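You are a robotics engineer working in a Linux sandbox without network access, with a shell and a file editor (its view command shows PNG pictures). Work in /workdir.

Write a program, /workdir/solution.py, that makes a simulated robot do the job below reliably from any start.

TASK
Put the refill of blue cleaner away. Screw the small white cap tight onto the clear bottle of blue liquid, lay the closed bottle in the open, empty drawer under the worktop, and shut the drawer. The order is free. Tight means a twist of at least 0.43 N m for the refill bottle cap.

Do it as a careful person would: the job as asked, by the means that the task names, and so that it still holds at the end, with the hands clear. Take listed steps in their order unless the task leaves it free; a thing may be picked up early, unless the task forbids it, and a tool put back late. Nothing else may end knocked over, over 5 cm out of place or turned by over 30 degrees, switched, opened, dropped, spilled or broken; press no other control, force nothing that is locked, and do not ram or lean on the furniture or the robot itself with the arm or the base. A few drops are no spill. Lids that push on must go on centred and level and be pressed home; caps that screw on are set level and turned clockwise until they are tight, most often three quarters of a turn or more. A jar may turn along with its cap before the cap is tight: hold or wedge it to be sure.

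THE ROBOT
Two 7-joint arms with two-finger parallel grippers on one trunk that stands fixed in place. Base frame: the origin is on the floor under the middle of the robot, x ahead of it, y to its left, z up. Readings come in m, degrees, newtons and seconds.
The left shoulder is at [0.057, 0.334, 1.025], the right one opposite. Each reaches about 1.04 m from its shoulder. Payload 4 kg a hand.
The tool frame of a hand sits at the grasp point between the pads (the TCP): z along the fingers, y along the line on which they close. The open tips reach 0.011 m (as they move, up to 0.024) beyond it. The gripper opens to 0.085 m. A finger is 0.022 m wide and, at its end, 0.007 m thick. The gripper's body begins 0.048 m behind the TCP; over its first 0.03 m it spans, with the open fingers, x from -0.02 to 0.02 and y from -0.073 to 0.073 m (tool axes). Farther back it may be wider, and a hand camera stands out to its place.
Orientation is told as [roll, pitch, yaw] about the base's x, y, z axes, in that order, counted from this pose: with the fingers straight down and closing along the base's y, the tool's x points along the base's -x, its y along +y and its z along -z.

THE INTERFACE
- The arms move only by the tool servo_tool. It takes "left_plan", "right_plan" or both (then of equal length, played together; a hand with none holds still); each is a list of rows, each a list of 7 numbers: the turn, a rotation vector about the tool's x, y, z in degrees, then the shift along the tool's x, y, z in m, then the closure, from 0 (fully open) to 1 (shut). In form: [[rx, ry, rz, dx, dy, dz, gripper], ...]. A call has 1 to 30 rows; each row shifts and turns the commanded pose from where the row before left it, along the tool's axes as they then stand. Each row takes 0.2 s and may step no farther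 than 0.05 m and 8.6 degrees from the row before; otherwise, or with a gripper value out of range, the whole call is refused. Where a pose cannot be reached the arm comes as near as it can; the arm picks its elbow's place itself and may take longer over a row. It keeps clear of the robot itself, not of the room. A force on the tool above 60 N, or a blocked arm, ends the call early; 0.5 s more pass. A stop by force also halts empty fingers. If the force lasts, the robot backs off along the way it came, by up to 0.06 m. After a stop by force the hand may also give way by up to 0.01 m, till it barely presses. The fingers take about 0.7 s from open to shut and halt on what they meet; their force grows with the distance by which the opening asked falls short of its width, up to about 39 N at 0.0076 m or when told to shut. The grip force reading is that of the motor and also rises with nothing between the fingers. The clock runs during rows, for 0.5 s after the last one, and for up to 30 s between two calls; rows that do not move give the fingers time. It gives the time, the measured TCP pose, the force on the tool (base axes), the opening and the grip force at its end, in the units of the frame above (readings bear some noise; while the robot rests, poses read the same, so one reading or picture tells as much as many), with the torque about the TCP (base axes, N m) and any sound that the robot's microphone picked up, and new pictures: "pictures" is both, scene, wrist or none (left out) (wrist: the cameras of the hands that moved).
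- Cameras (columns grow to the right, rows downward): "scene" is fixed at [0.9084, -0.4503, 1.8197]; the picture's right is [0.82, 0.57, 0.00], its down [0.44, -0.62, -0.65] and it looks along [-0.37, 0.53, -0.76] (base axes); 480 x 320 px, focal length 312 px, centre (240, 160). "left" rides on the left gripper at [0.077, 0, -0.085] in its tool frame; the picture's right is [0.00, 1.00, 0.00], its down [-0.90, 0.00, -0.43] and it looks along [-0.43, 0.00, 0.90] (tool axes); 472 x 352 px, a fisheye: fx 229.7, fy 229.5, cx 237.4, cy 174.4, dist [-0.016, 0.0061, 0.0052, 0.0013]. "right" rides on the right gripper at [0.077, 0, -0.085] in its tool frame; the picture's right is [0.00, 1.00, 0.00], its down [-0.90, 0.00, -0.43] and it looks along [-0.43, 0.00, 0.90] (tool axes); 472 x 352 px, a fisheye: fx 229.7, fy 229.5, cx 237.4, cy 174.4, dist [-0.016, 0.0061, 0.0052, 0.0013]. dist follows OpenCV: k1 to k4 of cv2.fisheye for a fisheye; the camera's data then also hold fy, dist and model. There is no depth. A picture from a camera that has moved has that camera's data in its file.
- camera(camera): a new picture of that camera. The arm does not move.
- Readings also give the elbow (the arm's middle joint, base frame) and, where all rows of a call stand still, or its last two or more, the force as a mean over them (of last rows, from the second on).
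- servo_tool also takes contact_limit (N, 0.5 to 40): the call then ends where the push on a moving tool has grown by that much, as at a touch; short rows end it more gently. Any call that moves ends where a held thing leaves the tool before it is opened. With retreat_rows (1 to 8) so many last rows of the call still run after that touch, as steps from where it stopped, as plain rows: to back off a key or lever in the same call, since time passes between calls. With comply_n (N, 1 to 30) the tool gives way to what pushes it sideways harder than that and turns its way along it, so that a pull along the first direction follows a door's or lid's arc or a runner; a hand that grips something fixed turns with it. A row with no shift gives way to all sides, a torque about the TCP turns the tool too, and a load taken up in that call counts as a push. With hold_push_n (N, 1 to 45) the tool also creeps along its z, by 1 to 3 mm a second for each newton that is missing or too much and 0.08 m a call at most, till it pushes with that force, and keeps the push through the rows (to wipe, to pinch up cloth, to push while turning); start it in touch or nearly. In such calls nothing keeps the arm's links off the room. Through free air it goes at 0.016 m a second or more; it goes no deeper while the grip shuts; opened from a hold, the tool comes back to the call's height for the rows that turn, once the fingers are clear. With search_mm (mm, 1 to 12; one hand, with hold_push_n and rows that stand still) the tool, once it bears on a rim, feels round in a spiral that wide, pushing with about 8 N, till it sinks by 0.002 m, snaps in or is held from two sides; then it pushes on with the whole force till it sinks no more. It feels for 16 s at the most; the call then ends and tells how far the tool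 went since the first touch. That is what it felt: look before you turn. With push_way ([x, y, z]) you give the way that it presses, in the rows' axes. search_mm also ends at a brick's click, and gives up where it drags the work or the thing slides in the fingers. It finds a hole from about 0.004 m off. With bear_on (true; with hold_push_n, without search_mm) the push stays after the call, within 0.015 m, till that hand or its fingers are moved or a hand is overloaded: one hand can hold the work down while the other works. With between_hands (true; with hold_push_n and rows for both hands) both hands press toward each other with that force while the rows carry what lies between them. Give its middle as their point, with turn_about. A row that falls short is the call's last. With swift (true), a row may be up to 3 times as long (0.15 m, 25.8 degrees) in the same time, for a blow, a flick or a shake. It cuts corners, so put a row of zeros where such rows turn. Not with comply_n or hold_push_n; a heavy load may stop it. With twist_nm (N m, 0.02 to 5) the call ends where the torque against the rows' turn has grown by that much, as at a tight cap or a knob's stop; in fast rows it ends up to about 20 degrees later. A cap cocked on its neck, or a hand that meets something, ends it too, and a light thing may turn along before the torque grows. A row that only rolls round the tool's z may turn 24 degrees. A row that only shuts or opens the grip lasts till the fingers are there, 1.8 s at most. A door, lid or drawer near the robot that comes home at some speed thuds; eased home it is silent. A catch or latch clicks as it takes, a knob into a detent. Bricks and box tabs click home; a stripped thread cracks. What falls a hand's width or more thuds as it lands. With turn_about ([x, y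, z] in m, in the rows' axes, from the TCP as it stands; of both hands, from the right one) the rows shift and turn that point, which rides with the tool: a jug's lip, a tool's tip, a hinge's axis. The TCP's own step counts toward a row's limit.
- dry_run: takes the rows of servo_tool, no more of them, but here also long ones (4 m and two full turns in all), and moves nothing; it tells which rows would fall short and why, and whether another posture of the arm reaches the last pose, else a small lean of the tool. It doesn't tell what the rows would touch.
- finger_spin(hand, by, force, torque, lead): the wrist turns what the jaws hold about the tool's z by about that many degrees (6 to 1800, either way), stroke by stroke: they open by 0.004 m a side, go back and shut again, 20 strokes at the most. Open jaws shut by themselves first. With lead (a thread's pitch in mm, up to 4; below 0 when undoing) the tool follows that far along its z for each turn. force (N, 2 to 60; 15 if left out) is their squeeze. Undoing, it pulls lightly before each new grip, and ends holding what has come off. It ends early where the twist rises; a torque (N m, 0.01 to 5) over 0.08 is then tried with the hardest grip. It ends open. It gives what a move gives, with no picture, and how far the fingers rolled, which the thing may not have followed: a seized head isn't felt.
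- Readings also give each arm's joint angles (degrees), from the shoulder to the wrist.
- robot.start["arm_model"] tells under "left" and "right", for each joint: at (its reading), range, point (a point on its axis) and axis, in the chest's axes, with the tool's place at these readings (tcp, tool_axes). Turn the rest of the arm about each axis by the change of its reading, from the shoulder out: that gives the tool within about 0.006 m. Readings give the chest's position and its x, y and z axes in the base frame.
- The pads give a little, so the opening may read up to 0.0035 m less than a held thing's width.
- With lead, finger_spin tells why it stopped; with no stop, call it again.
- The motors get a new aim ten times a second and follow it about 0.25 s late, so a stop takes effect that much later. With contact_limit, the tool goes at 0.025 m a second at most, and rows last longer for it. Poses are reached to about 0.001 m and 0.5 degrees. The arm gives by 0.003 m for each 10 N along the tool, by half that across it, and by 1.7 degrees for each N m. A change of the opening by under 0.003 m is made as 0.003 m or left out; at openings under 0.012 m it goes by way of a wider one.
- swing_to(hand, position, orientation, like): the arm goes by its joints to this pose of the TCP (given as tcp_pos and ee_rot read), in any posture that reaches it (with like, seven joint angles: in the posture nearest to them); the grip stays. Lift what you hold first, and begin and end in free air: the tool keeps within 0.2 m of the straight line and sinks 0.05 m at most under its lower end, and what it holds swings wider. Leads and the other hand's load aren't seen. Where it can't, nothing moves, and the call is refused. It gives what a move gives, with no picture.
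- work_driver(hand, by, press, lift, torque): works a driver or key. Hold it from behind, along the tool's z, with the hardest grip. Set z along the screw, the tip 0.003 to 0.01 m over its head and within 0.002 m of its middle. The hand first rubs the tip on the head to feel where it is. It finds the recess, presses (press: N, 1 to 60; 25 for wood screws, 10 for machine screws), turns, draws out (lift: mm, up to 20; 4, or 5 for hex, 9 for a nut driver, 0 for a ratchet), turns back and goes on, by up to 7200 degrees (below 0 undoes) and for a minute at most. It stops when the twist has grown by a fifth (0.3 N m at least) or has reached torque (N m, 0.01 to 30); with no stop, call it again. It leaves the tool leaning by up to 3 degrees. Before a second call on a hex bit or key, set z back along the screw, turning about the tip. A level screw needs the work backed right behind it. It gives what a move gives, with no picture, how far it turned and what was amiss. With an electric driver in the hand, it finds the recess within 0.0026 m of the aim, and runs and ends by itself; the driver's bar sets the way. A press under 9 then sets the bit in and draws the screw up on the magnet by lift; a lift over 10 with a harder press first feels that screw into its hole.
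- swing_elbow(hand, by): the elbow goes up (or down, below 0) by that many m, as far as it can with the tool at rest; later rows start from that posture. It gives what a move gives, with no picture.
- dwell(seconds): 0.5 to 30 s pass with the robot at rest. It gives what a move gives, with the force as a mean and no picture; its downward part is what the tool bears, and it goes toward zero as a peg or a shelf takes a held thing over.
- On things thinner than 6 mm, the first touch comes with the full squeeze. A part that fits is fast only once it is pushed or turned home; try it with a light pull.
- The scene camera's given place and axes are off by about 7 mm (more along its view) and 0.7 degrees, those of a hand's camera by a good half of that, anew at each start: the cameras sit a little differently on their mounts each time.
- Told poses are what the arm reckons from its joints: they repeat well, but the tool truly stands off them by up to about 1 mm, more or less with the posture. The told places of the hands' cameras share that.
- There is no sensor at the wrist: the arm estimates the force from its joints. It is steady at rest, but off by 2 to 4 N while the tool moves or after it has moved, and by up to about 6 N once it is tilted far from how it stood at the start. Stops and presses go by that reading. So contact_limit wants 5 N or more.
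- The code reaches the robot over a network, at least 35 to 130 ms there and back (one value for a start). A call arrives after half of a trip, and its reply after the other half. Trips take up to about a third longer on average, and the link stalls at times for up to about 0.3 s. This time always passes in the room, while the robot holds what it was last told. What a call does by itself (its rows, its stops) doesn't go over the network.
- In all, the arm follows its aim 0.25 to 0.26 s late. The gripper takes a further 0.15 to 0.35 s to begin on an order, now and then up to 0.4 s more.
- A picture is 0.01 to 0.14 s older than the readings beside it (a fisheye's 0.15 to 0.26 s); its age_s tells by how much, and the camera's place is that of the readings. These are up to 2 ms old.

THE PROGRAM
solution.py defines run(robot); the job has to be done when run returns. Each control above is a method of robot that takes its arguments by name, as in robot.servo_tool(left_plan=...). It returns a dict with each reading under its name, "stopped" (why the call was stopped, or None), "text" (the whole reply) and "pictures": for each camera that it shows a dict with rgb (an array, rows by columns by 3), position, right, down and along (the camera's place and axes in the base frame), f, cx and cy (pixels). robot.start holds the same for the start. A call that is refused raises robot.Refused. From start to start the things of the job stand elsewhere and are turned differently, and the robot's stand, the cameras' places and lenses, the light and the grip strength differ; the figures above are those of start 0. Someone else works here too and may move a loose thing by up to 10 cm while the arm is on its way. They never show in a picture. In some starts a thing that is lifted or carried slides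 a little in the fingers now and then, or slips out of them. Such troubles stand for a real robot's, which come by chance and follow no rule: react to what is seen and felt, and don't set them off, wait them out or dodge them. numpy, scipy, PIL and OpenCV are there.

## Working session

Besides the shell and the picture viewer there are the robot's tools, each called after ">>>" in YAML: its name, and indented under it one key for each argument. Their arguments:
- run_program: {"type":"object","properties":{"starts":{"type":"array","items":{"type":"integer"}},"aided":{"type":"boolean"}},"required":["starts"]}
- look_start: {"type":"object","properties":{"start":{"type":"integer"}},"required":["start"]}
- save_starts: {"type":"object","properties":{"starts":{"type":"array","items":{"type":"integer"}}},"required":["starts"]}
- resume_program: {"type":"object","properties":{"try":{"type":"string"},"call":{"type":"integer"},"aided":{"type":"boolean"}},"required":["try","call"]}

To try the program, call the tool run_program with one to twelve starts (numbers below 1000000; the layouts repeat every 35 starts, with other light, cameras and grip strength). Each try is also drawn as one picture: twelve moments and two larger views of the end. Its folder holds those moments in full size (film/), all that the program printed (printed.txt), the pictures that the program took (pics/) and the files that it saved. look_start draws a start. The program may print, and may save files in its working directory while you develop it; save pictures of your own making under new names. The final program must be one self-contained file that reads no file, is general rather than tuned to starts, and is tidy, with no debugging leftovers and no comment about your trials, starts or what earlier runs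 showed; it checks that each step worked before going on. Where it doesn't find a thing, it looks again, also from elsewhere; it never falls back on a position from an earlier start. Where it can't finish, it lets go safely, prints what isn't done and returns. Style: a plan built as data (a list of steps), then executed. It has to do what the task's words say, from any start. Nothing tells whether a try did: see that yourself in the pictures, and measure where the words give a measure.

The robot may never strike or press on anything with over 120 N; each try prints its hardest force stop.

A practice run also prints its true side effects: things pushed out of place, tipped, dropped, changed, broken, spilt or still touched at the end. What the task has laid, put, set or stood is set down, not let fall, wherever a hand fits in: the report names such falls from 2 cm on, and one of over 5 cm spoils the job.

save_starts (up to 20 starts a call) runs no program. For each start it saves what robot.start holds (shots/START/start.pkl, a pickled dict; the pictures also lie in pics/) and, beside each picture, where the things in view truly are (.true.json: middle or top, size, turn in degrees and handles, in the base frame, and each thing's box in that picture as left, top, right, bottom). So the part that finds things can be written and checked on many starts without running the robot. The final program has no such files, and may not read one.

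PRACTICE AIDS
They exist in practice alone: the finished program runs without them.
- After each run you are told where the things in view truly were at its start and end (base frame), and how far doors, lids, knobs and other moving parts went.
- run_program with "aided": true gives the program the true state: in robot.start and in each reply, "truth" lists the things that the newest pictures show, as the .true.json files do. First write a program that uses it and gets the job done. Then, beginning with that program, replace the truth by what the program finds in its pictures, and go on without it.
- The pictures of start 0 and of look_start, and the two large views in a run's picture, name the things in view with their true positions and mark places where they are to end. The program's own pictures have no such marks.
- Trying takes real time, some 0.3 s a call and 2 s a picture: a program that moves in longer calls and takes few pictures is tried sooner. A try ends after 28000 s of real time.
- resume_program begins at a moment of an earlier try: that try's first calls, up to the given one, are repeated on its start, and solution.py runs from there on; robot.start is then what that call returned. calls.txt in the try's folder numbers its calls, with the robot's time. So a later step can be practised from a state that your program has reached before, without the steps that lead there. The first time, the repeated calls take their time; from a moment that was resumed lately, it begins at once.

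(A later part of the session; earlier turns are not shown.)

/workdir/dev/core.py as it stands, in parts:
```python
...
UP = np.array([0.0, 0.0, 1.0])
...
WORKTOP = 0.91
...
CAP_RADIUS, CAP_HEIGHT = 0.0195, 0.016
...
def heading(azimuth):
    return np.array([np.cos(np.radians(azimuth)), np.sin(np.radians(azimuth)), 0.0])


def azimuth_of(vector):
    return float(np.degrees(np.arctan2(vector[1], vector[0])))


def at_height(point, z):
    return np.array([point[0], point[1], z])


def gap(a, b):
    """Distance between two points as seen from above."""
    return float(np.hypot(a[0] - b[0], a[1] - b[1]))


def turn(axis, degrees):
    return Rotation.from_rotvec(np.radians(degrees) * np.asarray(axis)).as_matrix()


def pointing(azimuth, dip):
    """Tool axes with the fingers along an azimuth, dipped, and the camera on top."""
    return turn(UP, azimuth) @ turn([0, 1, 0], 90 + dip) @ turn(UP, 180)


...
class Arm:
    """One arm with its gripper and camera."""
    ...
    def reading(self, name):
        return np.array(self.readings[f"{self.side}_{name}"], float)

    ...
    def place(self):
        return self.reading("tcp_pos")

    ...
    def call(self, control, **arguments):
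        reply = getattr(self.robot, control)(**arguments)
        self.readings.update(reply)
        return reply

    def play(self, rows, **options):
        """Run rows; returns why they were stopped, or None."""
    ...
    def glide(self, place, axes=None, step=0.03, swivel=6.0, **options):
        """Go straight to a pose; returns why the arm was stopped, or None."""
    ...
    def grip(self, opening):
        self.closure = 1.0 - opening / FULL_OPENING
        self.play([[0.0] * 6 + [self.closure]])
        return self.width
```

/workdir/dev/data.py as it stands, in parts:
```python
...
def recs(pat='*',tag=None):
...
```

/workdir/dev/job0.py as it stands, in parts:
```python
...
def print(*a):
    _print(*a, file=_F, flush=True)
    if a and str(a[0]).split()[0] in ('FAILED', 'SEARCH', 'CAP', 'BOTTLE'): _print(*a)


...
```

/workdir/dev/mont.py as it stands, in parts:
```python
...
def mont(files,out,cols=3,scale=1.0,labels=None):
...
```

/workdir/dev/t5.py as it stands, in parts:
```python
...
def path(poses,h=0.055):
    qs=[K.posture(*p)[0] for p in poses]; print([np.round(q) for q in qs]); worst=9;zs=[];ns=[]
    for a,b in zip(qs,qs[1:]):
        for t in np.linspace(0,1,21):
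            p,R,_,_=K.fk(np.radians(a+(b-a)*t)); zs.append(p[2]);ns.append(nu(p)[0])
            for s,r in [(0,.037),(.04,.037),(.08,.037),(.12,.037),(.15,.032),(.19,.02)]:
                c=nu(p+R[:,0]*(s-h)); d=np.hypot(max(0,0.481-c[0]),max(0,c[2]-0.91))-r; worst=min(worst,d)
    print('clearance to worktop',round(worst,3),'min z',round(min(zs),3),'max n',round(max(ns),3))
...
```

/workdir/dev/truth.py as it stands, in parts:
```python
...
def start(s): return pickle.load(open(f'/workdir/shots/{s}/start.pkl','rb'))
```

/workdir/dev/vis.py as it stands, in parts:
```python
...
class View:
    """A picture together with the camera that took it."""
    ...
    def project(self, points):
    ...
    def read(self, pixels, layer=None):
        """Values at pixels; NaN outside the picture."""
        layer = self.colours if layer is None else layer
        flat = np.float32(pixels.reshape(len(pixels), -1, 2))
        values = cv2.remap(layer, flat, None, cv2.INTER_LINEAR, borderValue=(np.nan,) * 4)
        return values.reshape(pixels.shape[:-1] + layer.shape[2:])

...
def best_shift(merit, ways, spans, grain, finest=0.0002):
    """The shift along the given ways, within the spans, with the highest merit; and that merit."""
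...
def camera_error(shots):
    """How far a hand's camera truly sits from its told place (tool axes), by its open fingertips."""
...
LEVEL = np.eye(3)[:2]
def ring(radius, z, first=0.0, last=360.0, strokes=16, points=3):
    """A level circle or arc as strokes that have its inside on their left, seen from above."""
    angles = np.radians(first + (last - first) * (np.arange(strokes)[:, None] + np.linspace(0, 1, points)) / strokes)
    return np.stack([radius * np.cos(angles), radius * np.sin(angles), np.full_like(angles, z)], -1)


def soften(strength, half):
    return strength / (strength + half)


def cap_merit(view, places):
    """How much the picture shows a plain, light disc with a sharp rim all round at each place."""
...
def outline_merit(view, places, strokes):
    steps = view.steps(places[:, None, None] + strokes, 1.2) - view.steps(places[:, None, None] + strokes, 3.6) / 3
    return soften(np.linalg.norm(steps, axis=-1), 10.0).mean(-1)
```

```bash
cd /workdir; cat > dev/t13.py <<'E'
import sys;sys.path.insert(0,'/workdir/dev')
from vis import *;from data import *
ALL=recs('01[12]*','cap_high,cap_110,cap_60,cap_gripped,cap_wait2,cap_over,seated_open_l')
res={};ims=[]
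for run in sorted(set(r['run'] for r in ALL)):
    rs=[r for r in ALL if r['run']==run]
    e,m=camera_error([(View(r['pic']),r['place'],r['axes']) for r in rs[:3]])
    for r in rs[3:]:
        v=View(r['pic'],r['axes']@e); c=np.array(r['T']['refill bottle cap']['centre'])-0.008*UP
        a=azimuth_of(v.eye-c); g=r['place']+r['axes'][:,2]*0.017-0.008*UP
        top=ring(CAP_RADIUS,CAP_HEIGHT,points=4); low=ring(CAP_RADIUS,0,a-50,a+50,4,4)
        fs={'cap':lambda s:cap_merit(v,g+s),'top':lambda s:outline_merit(v,g+s,top),'top+low':lambda s:outline_merit(v,g+s,np.vstack([top,low]))}
        for k,f in fs.items():
            s,mm=best_shift(f,r['axes'].T,[.008,.002,.009],.0007)
            res.setdefault((r['tag'],k),[]).append([*((g+s-c)@r['axes']*1000),mm])
        if r['tag']=='cap_over':
            S=4;im=cv2.resize(r['pic']['rgb'][...,::-1],None,fx=S,fy=S,interpolation=cv2.INTER_CUBIC)
            for u in v.project(g+s+np.vstack([top,low])).reshape(-1,2): cv2.circle(im,tuple(np.round((u+.5)*S-.5).astype(int)),1,(0,0,255),-1)
            ims.append(im[165*S:285*S,177*S:297*S])
for k,v in res.items():
    v=np.array(v); print(k,'mean',np.round(v[:,:3].mean(0),1),'sd',np.round(v[:,:3].std(0),1),'max',np.round(np.abs(v[:,:3]-v[:,:3].mean(0)).max(0),1),'merit %.2f-%.2f'%(v[:,3].min(),v[:,3].max()))
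mont(ims,'dev/m1.png',4)
E
python dev/t13.py
```

```text
('cap_gripped', 'cap') mean [-0.6 -0.1  2.8] sd [1.5 0.6 2.2] max [3.1 1.5 4.4] merit 0.11-0.32
('cap_gripped', 'top') mean [-1.5 -0.1  2.4] sd [1.4 0.6 1.4] max [3.3 1.3 2.8] merit 0.51-0.72
('cap_gripped', 'top+low') mean [-1.5 -0.2  2.4] sd [1.5 0.5 1. ] max [3.  1.3 2.1] merit 0.45-0.63
('cap_wait2', 'cap') mean [-0.2 -0.   1.1] sd [1.6 0.8 2.3] max [3.3 2.2 4.7] merit 0.15-0.49
('cap_wait2', 'top') mean [-1.3  0.   2.2] sd [1.4 0.5 1.7] max [2.6 1.1 3.7] merit 0.53-0.74
('cap_wait2', 'top+low') mean [-1.4 -0.   2.3] sd [0.9 0.6 1.1] max [1.7 1.2 2.9] merit 0.57-0.74
('cap_over', 'cap') mean [-0.9  0.1  2.8] sd [1.4 0.5 1.8] max [3.  0.9 4.1] merit 0.17-0.45
('cap_over', 'top') mean [-1.5  0.1  2.3] sd [1.9 0.5 2. ] max [5.3 1.1 5.4] merit 0.57-0.75
('cap_over', 'top+low') mean [-1.2  0.1  1.9] sd [1.  0.5 1. ] max [2.  1.1 1.7] merit 0.55-0.70
('seated_open_l', 'cap') mean [-1.2 -0.   3.5] sd [2.8 0.5 4.1] max [5.5 1.1 9.9] merit 0.25-0.53
('seated_open_l', 'top') mean [ 0.6 -0.1  0.3] sd [1.5 0.6 1.4] max [2.8 1.4 2.4] merit 0.60-0.79
('seated_open_l', 'top+low') mean [-0.7  0.   1.5] sd [0.9 0.6 0.8] max [2.4 1.2 1.2] merit 0.59-0.78
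```

View /workdir/dev/m1.png

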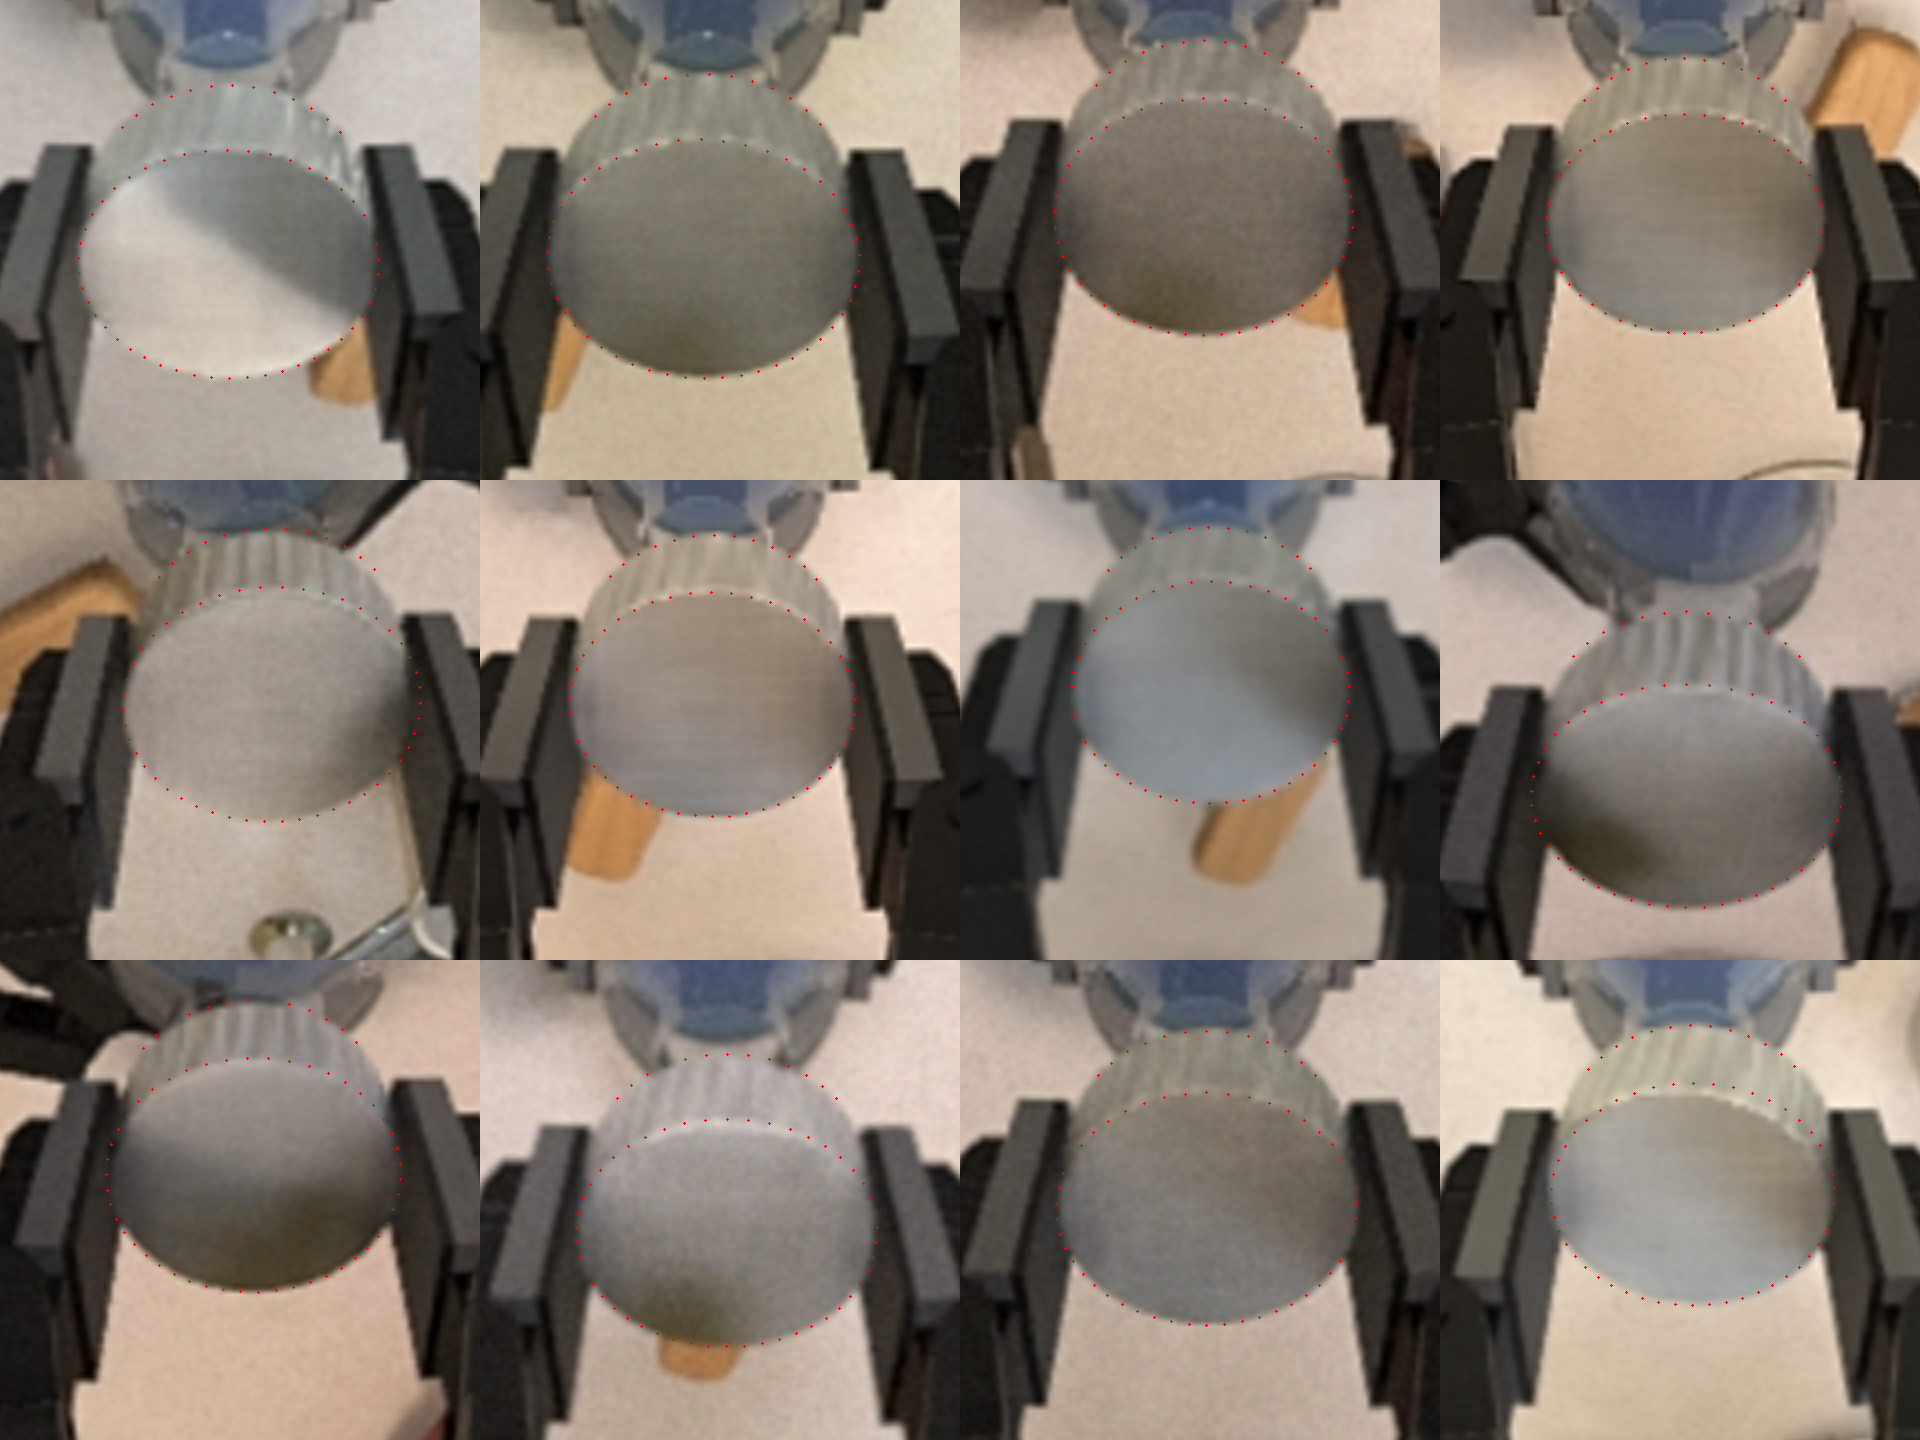

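```bash
cd /workdir; grep -n "" runs/012_start3/calls.txt | sed -n 28,50p | tr '\n' ';'; grep -E "cap_over|neck_near" runs/012_start3/details.txt | cut -c1-100; cat > dev/x2.py <<'E'

def run(robot):
    rd=robot.dwell(seconds=0.5)
    L=Arm.__new__(Arm); L.robot=robot; L.side='left'; L.readings=dict(rd); L.closure=1.
    T=lambda n:[t for t in L.readings['truth'] if t['name']==n][0]
    robot.camera(camera='scene'); L.call('dwell',seconds=0.5)
    neck=at_height(T('refill bottle')['centre'],0)
    def rep(t,s=None):
        c=T('refill bottle cap'); print('  ',t,'tcp',np.round((L.place-neck)*1000,1),'cap',np.round((c['centre']-neck)*1000),c['tilt'],'bot',np.round((T('refill bottle')['centre']-neck)*1000)[:2],T('refill bottle')['tilt'],'Fz',L.reading('ft_force')[2],'w',L.width,(s or '')[:60],L.readings.get('heard') or '')
    A=pointing(225,90)
    for ax,off,tilt in [(0,.0027,0),(1,.003,0),(0,-.0035,0),(1,-.004,0),(0,0.006,0),(0,0,14)]:
        print(ax,off,tilt)
        B=A@turn([0,1,0],tilt)
        L.glide(at_height(neck,1.15),B)
        o=at_height(T('refill bottle cap')['centre']-L.place,0)
        p=neck-o+A[:,ax]*off
        L.glide(at_height(p,1.136),B,step=0.008)
        s=L.glide(at_height(p,1.10),step=0.002,contact_limit=6); rep('touch',s)
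        if T('refill bottle cap')['centre'][2]>1.104 and ax==1:
            s=L.play([[0,0,0,0,0,0,1]]*3,hold_push_n=8,search_mm=7); rep('search',s)
        elif T('refill bottle cap')['centre'][2]>1.104:
            s=L.play([[0,0,0,0,0,0,1]]*3,hold_push_n=6,search_mm=9); rep('search',s)
        L.grip(0.055); rep('open')
        L.glide(at_height(neck,1.118),A,step=0.003,swivel=3); rep('centred')
        r=L.call('finger_spin',hand='left',by=720,force=20,torque=0.6,lead=3); robot.camera(camera='scene'); L.call('dwell',seconds=0.5); rep('spun %s'%r['fingers rolled'],r['stopped'])
        r=L.call('finger_spin',hand='left',by=-720,force=20,torque=1.0,lead=-3); robot.camera(camera='scene'); L.call('dwell',seconds=0.5); rep('undone %s'%r['fingers rolled'],r['stopped'])
        L.closure=1.
        L.glide(at_height(L.place,1.15),step=0.005); rep('lifted')
        if L.width>0.045 or T('refill bottle cap')['centre'][2]<1.12: return
        L.call('swing_to',hand='left',position=at_height(neck,1.15).tolist(),orientation=[0,0,45],like=[10,35,0,45,0,100,120])
E
cat dev/core.py dev/x2.py > solution.py
```

```text
28:28 56.0 s servo_tool;29:29 56.2 s camera;30:30 57.0 s servo_tool;31:31 57.1 s camera;32:32 59.4 s servo_tool;33:33 59.5 s camera;34:34 59.6 s camera;35:35 61.4 s servo_tool;36:36 61.6 s camera;37:37 62.6 s servo_tool;38:38 65.9 s servo_tool;39:39 67.1 s servo_tool;40:40 67.3 s camera;41:41 67.4 s camera;42:42 68.2 s servo_tool;43:43 109.5 s finger_spin;44:44 111.4 s servo_tool;45:45 113.0 s servo_tool;46:46 114.2 s servo_tool;47:47 115.5 s servo_tool;48:48 116.5 s servo_tool;49:49 116.6 s camera;50:50 121.0 s swing_to;  61.4 cap_over | cap [0.609, 0.248, 1.132] rel [-0. -0. 17.] tilt 0 | bot [0.609, 0.248, 1.006] rel
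  62.6 neck_near | cap [0.609, 0.248, 1.118] rel [-0.  0. 18.] tilt 0 | bot [0.609, 0.248, 1.006] re
```

>>> resume_program:
  try: "012_start3"
  call: 35
  aided: true

```text
start 3: the program ran to its end; ended at 685 s after 86 calls; force stops 0; side effects: refill bottle is still touched; refill bottle/cap is still touched; picture: runs/015_start3/film.png
truly, at the start (base frame, m): refill bottle middle [0.759, 0.259, 1.006], turned -29.0 degrees; second sink unit drawer inside top [0.704, -0.081, 0.622], turned -45.0 degrees; second sink unit drawer middle [0.658, -0.127, 0.643], slid to 0.4 (shut 0.0, open 0.475); tea mug middle [0.536, 0.423, 0.957], turned -125.0 degrees; refill bottle cap middle [0.637, 0.24, 0.918], turned 45.0 degrees
truly, at the end (base frame, m): refill bottle middle [0.608, 0.248, 1.006], turned -30.0 degrees; second sink unit drawer inside top [0.704, -0.081, 0.622], turned -45.0 degrees; second sink unit drawer middle [0.658, -0.127, 0.643], slid to 0.4 (shut 0.0, open 0.475); refill bottle cap middle [0.609, 0.248, 1.134], turned 36.0 degrees; tea mug middle [0.536, 0.423, 0.957], turned -125.0 degrees; nail brush middle [0.742, 0.415, 0.927], turned 25.0 degrees; soap pump middle [0.613, 0.586, 1.045], slid to -0.0 (shut 0.0, open 0.013); top sink unit drawer middle [0.941, 0.156, 0.788], slid to 0.0 (shut 0.0, open 0.475); funnel middle [0.918, 0.536, 0.972], turned -45.0 degrees; washing up bowl middle [1.053, 0.288, 0.985], turned -45.0 degrees
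truly, parts that move: second sink unit drawer slides from 0 (shut) to 475 (open) mm: 400 at the start, 400 to 400 on the way, 400 at the end; soap pump slides from 0 (shut) to 13 (open) mm: -0 at the start, -0 to -0 on the way, -0 at the end; top sink unit drawer slides from 0 (shut) to 475 (open) mm: 0 at the start, 0 to 0 on the way, 0 at the end
[-1.1000e+00  0.0000e+00  1.1161e+03] cap [-1.000e+00  0.000e+00  1.098e+03] 0 bot [-1.  0.] 0 Fz 0.9 w 0.0581 the twist at the wrist rose to the torque asked for 
   undone -420.0 tcp [-2.1000e+00 -2.0000e-01  1.1247e+03] cap [  -2.    0. 1106.] 1 bot [-1.  0.] 0 Fz 0.6 w 0.0388 it has come off its thread and is still held 
   lifted tcp [-1.6000e+00 -3.0000e-01  1.1499e+03] cap [  -2.    0. 1131.] 1 bot [-1.  0.] 0 Fz -0.7 w 0.0388  
0 0.006 0
   touch tcp [  -5.4   -4.8 1129.1] cap [  -5.   -5. 1110.] 0 bot [-1.  0.] 0 Fz 0.8 w 0.0388 stopped in row 8 (left hand): the force on the tool changed  
   search tcp [-3.0000e-01 -3.4000e+00  1.1158e+03] cap [   0.   -3. 1097.] 1 bot [-1.  0.] 0 Fz 2.1 w 0.0388 stopped in row 3 (left hand): it sank and bears again, or is 
   open tcp [-3.0000e-01 -3.4000e+00  1.1158e+03] cap [   0.   -3. 1097.] 0 bot [-1.  0.] 0 Fz 1.2 w 0.0547  
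   centred tcp [   0.     0.  1117.9] cap [   0.   -3. 1097.] 0 bot [-1.  0.] 0 Fz 0.7 w 0.0547  
   spun 351.0 tcp [-1.2000e+00 -4.0000e-01  1.1169e+03] cap [-1.000e+00  0.000e+00  1.098e+03] 0 bot [-1.  0.] 0 Fz 0.6 w 0.0581 the twist at the wrist rose to the torque asked for 
   undone -420.0 tcp [-9.0000e-01  2.0000e-01  1.1254e+03] cap [-1.000e+00  0.000e+00  1.106e+03] 1 bot [-1.  0.] 0 Fz 2.9 w 0.0388 it has come off its thread and is still held 
   lifted tcp [-1.6000e+00 -3.0000e-01  1.1503e+03] cap [-1.00e+00  0.00e+00  1.13e+03] 1 bot [-1.  0.] 0 Fz 1.0 w 0.0388  
0 0 14
   touch tcp [   0.     1.5 1131. ] cap [-2.000e+00 -1.000e+00  1.111e+03] 8 bot [-1.  0.] 0 Fz 0.6 w 0.0388 stopped in row 12 (left hand): the force on the tool changed 
   search tcp [ 3.5000e+00 -5.0000e-01  1.1211e+03] cap [   2.   -3. 1102.] 6 bot [ 1. -3.] 0 Fz 7.1 w 0.0388  
   open tcp [ 2.9000e+00 -2.0000e-01  1.1212e+03] cap [-1.000e+00  0.000e+00  1.101e+03] 0 bot [-1. -1.] 0 Fz 0.3 w 0.0558  
   centred tcp [ 1.6000e+00 -1.0000e+00  1.1147e+03] cap [-1.000e+00  0.000e+00  1.101e+03] 0 bot [-1.  0.] 0 Fz 1.1 w 0.0558  
   spun 336.0 tcp [-1.4000e+00  1.0000e-01  1.1128e+03] cap [-1.000e+00 -1.000e+00  1.098e+03] 0 bot [-1. -1.] 0 Fz 0.0 w 0.0575 the twist at the wrist rose to the torque asked for 
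   undone -420.0 tcp [-1.2000e+00  5.0000e-01  1.1215e+03] cap [-1.000e+00  1.000e+00  1.106e+03] 1 bot [-1.  0.] 0 Fz 0.6 w 0.0388 it has come off its thread and is still held 
   lifted tcp [-1.3000e+00  3.0000e-01  1.1494e+03] cap [-1.000e+00  1.000e+00  1.133e+03] 1 bot [-1.  0.] 0 Fz 0.0 w 0.0388
```

```bash
cd /workdir; sed 's/e+0[0-9]//g' runs/015_start3/printed.txt | cut -c1-200 | head -32
```

```text
0 0.0027 0
   touch tcp [  -1.8   -2.1 1127.2] cap [  -2.   -2. 1110.] 1 bot [0. 0.] 0 Fz 1.7 w 0.0388 stopped in row 9 (left hand): the force on the tool changed  
   search tcp [5.0000e-01 7.0000e-01 1.1177] cap [   0.    0. 1101.] 0 bot [0. 0.] 0 Fz 3.9 w 0.0388 stopped in row 3 (left hand): it sank and bears again, or is 
   open tcp [4.0000e-01 7.0000e-01 1.1176] cap [   0.    0. 1100.] 0 bot [0. 0.] 0 Fz 3.2 w 0.0558  
   centred tcp [4.0000e-01 7.0000e-01 1.1177] cap [   0.    0. 1100.] 0 bot [0. 0.] 0 Fz 3.1 w 0.0558  
   spun 351.0 tcp [-4.0000e-01  5.0000e-01  1.1163] cap [ 0.000 -1.000  1.098] 0 bot [ 0. -1.] 0 Fz -0.3 w 0.0581 the twist at the wrist rose to the torque asked for 
   undone -420.0 tcp [-8.0000e-01 -6.0000e-01  1.1244] cap [   0.    0. 1105.] 0 bot [0. 0.] 0 Fz 1.3 w 0.0388 it has come off its thread and is still held 
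   lifted tcp [-8.0000e-01 -1.0000  1.1504] cap [ 0.000 -1.000  1.131] 0 bot [0. 0.] 0 Fz 0.4 w 0.0388  
1 0.003 0
   touch tcp [  -2.2    1.2 1120. ] cap [-2.000  1.000  1.101] 1 bot [-1.  1.] 1 Fz 2.9 w 0.0388 stopped in row 12 (left hand): the force on the tool changed 
   open tcp [  -1.9    2.3 1120.2] cap [-1.000  1.000  1.101] 0 bot [-1.  0.] 0 Fz 1.9 w 0.0547  
   centred tcp [ 2.0000e-01 -6.0000e-01  1.1172] cap [-1.000  1.000  1.101] 0 bot [-1.  0.] 0 Fz 2.0 w 0.0547  
   spun 351.0 tcp [-1.4000  4.0000e-01  1.1153] cap [-1.000  1.000  1.098] 0 bot [-1.  0.] 0 Fz 1.7 w 0.0581 the twist at the wrist rose to the torque asked for 
   undone -420.0 tcp [-2.7000 -2.0000e-01  1.1243] cap [  -2.    0. 1106.] 1 bot [-1.  1.] 0 Fz 0.5 w 0.0388 it has come off its thread and is still held 
   lifted tcp [-2.1000 -5.0000e-01  1.1504] cap [-1.000  0.000  1.132] 1 bot [-1.  1.] 0 Fz -0.2 w 0.0388  
0 -0.0035 0
   touch tcp [   2.3    2.1 1128.1] cap [   3.    2. 1110.] 0 bot [-2.  0.] 0 Fz 0.7 w 0.0388 stopped in row 8 (left hand): the force on the tool changed  
   search tcp [-1.4000 -6.0000e-01  1.1187] cap [-1.000  0.000  1.101] 0 bot [-1.  0.] 0 Fz 2.0 w 0.0388 stopped in row 3 (left hand): it sank and bears again, or is 
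   open tcp [-1.4000 -6.0000e-01  1.1187] cap [-1.000  0.000  1.101] 0 bot [-1.  0.] 0 Fz 1.9 w 0.0547  
   centred tcp [-3.0000e-01 -3.0000e-01  1.1174] cap [-1.000  0.000  1.101] 0 bot [-1.  0.] 0 Fz 1.8 w 0.0547  
   spun 351.0 tcp [-1.2000 -2.0000e-01  1.1157] cap [-1.000  0.000  1.098] 0 bot [-1.  0.] 0 Fz 1.7 w 0.0575 the twist at the wrist rose to the torque asked for 
   undone -420.0 tcp [-1.7000  4.0000e-01  1.1245] cap [  -2.    0. 1106.] 0 bot [-1.  0.] 0 Fz 0.2 w 0.0388 it has come off its thread and is still held 
   lifted tcp [-1.0000 -5.0000e-01  1.1493] cap [-1.00  0.00  1.13] 0 bot [-1.  0.] 0 Fz 1.0 w 0.0388  
1 -0.004 0
   touch tcp [   3.    -2.7 1128.8] cap [   3.   -3. 1110.] 0 bot [-1.  0.] 0 Fz 0.5 w 0.0388 stopped in row 7 (left hand): the force on the tool changed  
   search tcp [2.0000 1.0000e-01 1.1158] cap [   2.    0. 1097.] 1 bot [-1.  0.] 0 Fz 1.5 w 0.0388 stopped in row 3 (left hand): it sank and bears again, or is 
   open tcp [1.9000 1.0000e-01 1.1157] cap [   2.    0. 1097.] 0 bot [-1.  0.] 0 Fz 0.8 w 0.0558  
   centred tcp [ 4.0000e-01 -6.0000e-01  1.1181] cap [   2.    0. 1097.] 0 bot [-1.  0.] 0 Fz 0.1 w 0.0558  
   spun 336.0 tcp [-1.1000  0.0000  1.1161] cap [-1.000  0.000  1.098] 0 bot [-1.  0.] 0 Fz 0.9 w 0.0581 the twist at the wrist rose to the torque asked for 
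   undone -420.0 tcp [-2.1000 -2.0000e-01  1.1247] cap [  -2.    0. 1106.] 1 bot [-1.  0.] 0 Fz 0.6 w 0.0388 it has come off its thread and is still held 
   lifted tcp [-1.6000 -3.0000e-01  1.1499] cap [  -2.    0. 1131.] 1 bot [-1.  0.] 0 Fz -0.7 w 0.0388  
0 0.006 0
```

```bash
cd /workdir; cat >> dev/vis.py <<'E'


def find_edge(view):
    """The worktop's front edge, as the way into the worktop and the distance from the robot; and its merit."""
    def merit(lines):
        inward = np.column_stack([np.cos(2 * lines[:, 0]), np.sin(2 * lines[:, 0]), 0 * lines[:, 0]])
        along = np.cross(inward, UP)
        middle = (lines[:, 1:2] + 0.6) * inward + (along @ view.eye)[:, None] * along + WORKTOP * UP
        marks = (np.arange(-6, 6)[:, None] + np.linspace(0, 1, 4)) * 0.07
        steps = view.steps(middle[:, None, None] + marks[..., None] * along[:, None, None], 2.0).mean(-1)
        return soften(np.maximum(steps, 0), 60.0).mean(-1)
    (half_angle, distance, _), score = best_shift(merit, LEVEL, [0.8, 0.35], 0.004, 0.0005)
    return heading(np.degrees(2 * half_angle)), distance + 0.6, score


def drawer_strokes(inward):
    """The top edges of the drawer's front and sides, from the middle of the front's outer face."""
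    lines = [((depth, -0.224, 0.735), (depth, 0.224, 0.735)) for depth in (0.0, 0.019)]
    lines += [((0.04, side, 0.707), (0.3, side, 0.707)) for side in (-0.192, -0.18, 0.18, 0.192)]
    strokes = np.array([np.linspace(a, b, 16) for a, b in lines]).reshape(-1, 4, 3)
    return strokes @ np.array([inward, np.cross(inward, UP), UP])


def blue_merit(view, places):
    """How much the picture shows a column of blue as wide as the bottle at each place."""
    side = np.cross(UP, places - view.eye)
    side /= np.linalg.norm(side, axis=-1, keepdims=True)
    across, z = np.meshgrid([-0.055, -0.022, 0.0, 0.022, 0.055], [0.012, 0.04, 0.07, 0.105])
    colours = view.read(view.project(places[:, None, None] + across[..., None] * side[:, None, None] + z[..., None] * UP))
    blue = np.nan_to_num(np.clip((colours[..., 2] - colours[..., :2].max(-1) - 6) / 25, 0, 1))
    return blue[..., 1:4].mean((1, 2)) - blue[..., ::4].mean((1, 2))
E
cat > dev/t14.py <<'E'
import sys;sys.path.insert(0,'/workdir/dev')
from vis import *;from data import *;from truth import *;import time
ALL=recs('01[12]*','overview,stage,bottle_140,bottle_80')
N=heading(45);U=heading(-45)
def bott(vs,edge,c):
    o=at_height(N*(edge+.2)+U*.4,WORKTOP)
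    f=lambda s:sum(blue_merit(v,o+s) for v in vs)/len(vs)
    s,m=best_shift(f,[N,U],[.18,.6],.008,.003)
    n,u=np.meshgrid(np.arange(-.18,.18,.008),np.arange(-.6,.6,.008));S=n.reshape(-1,1)*N+u.reshape(-1,1)*U;S=S[np.linalg.norm(o+s-c-s+S,axis=1)>.12]
    return '%4.0f %.2f/%.2f'%(1000*gap(o+s,c),m,f(S).max())
for run in sorted(set(r['run'] for r in ALL)):
    rs=[r for r in ALL if r['run']==run]; k=int(run.split('start')[1]); st=start(k)
    d=np.array(rs[0]['T']['second sink unit drawer']['centre']); c=at_height(rs[0]['T']['refill bottle']['centre'],WORKTOP)
    V=[View(r['pic']) for r in rs]; t=time.time()
    inw,dist,m=find_edge(V[0]); out='edge az %.1f d %.1f m %.2f'%(azimuth_of(inw),1000*((dist-inw@(d+.155*N))),m)
    S=drawer_strokes(inw); al=np.cross(inw,UP); o=(dist-.35)*inw+.3*al
    for vs in([View(st['pictures']['right'])],[V[0]]):
        f=lambda s:sum(outline_merit(v,o+s,S) for v in vs)/len(vs)
        s,m=best_shift(f,[inw,al],[.16,.6],.004,.001); p=o+s
        n,u=np.meshgrid(np.arange(-.16,.16,.004),np.arange(-.6,.6,.004));Z=n.reshape(-1,1)*inw+u.reshape(-1,1)*al;Z=Z[np.linalg.norm(Z-s,axis=1)>.03]
        out+=' | dr %.0f %.0f %.2f/%.2f'%(1000*((p-d)@N+.209),1000*(p-d)@U,m,max(f(z).max() for z in np.array_split(Z,20)))
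    sc=View(st['pictures']['scene'])
    print(run[4:].ljust(8),out,'| bot',' | '.join(bott(vs,dist,c) for vs in([sc],V[:1],[sc,V[0]],V[1:2],V[2:3],V[3:4])),round(time.time()-t,1))
E
python dev/t14.py
```

```text
start0   edge az 45.2 d 5.0 m 0.53 | dr -3 -12 0.82/0.73 | dr 12 -10 0.83/0.67 | bot   18 0.89/0.03 |   28 0.84/0.17 |   12 0.82/0.09 |    7 0.89/0.75 |    7 0.67/0.16 |   11 0.66/0.20 3.4
start15  edge az 44.4 d -2.0 m 0.63 | dr -3 -5 0.82/0.74 | dr 4 -12 0.70/0.64 | bot   10 0.85/0.44 |   24 0.45/0.00 |   10 0.60/0.22 |    7 0.71/0.33 |    4 0.73/0.41 |    6 0.83/0.38 3.3
start11  edge az 45.1 d -0.1 m 0.59 | dr -4 -6 0.83/0.73 | dr 3 8 0.68/0.63 | bot   24 0.87/0.14 |   32 0.63/0.00 |    7 0.55/0.07 |   42 0.75/0.42 |    6 0.79/0.32 |    6 0.84/0.26 3.1
start12  edge az 44.9 d 0.3 m 0.54 | dr -1 -9 0.76/0.66 | dr 12 2 0.74/0.65 | bot    6 0.91/0.37 |   17 0.73/0.04 |    3 0.68/0.19 |    5 0.77/0.47 |    4 0.71/0.17 |    5 0.88/0.21 3.3
start13  edge az 45.0 d -6.3 m 0.43 | dr -10 -5 0.84/0.75 | dr -0 -0 0.86/0.73 | bot   18 0.82/0.19 |   18 0.85/0.07 |   18 0.69/0.09 |   47 0.01/0.00 |    3 0.81/0.52 |    4 0.85/0.26 3.0
start17  edge az 44.6 d -3.0 m 0.63 | dr -4 -10 0.87/0.78 | dr 4 -3 0.86/0.77 | bot    8 0.68/0.05 |   23 0.08/0.03 |    8 0.36/0.03 |    3 0.36/0.19 |   20 0.52/0.09 |   32 0.49/0.13 3.2
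start2   edge az 44.7 d -2.3 m 0.57 | dr 1 -5 0.82/0.74 | dr 7 -15 0.74/0.69 | bot   18 0.52/0.17 |   25 0.68/0.17 |   18 0.56/0.10 |    2 0.82/0.50 |    3 0.79/0.45 |    2 0.87/0.23 3.0
start3   edge az 44.7 d 0.3 m 0.47 | dr -0 -16 0.85/0.75 | dr 11 -15 0.80/0.67 | bot   23 0.99/0.40 |   21 0.89/0.42 |   21 0.93/0.21 |   12 0.82/0.73 |    8 0.73/0.47 |    8 0.79/0.34 3.0
start4   edge az 45.1 d -2.7 m 0.54 | dr -2 -5 0.86/0.74 | dr 7 -12 0.82/0.71 | bot   14 0.79/0.09 |    4 0.12/0.06 |   14 0.43/0.06 |    2 0.35/0.17 |   11 0.45/0.08 |   21 0.50/0.13 3.2
start5   edge az 44.8 d -10.5 m 0.63 | dr -4 -8 0.86/0.79 | dr -11 -5 0.83/0.70 | bot   31 0.88/0.31 |   17 0.79/0.10 |   11 0.75/0.15 |    1 0.80/0.51 |    3 0.79/0.28 |   10 0.81/0.25 3.2
start6   edge az 45.6 d 3.0 m 0.61 | dr -8 -7 0.82/0.71 | dr 8 8 0.84/0.75 | bot   15 0.95/0.15 |   14 0.85/0.03 |    9 0.82/0.07 |    6 0.94/0.61 |    8 0.86/0.47 |    4 0.91/0.33 3.0
start7   edge az 44.4 d -7.7 m 0.48 | dr -6 -11 0.84/0.67 | dr 2 -12 0.81/0.67 | bot   34 0.82/0.14 |   10 0.96/0.07 |    6 0.76/0.07 |   24 0.61/0.47 |   42 0.75/0.51 |   18 0.76/0.33 2.9
start8   edge az 44.7 d -7.1 m 0.62 | dr -12 -4 0.81/0.72 | dr -3 -2 0.79/0.67 | bot    9 0.90/0.15 |   25 0.86/0.17 |    9 0.80/0.08 |    7 0.69/0.20 |    6 0.75/0.25 |    2 0.82/0.22 3.3
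start9   edge az 44.8 d -9.8 m 0.55 | dr -6 -1 0.77/0.71 | dr -0 -3 0.81/0.69 | bot    9 0.66/0.00 |    7 0.47/0.11 |    2 0.52/0.05 |    1 0.73/0.36 |   17 0.73/0.36 |   17 0.72/0.16 3.0
```

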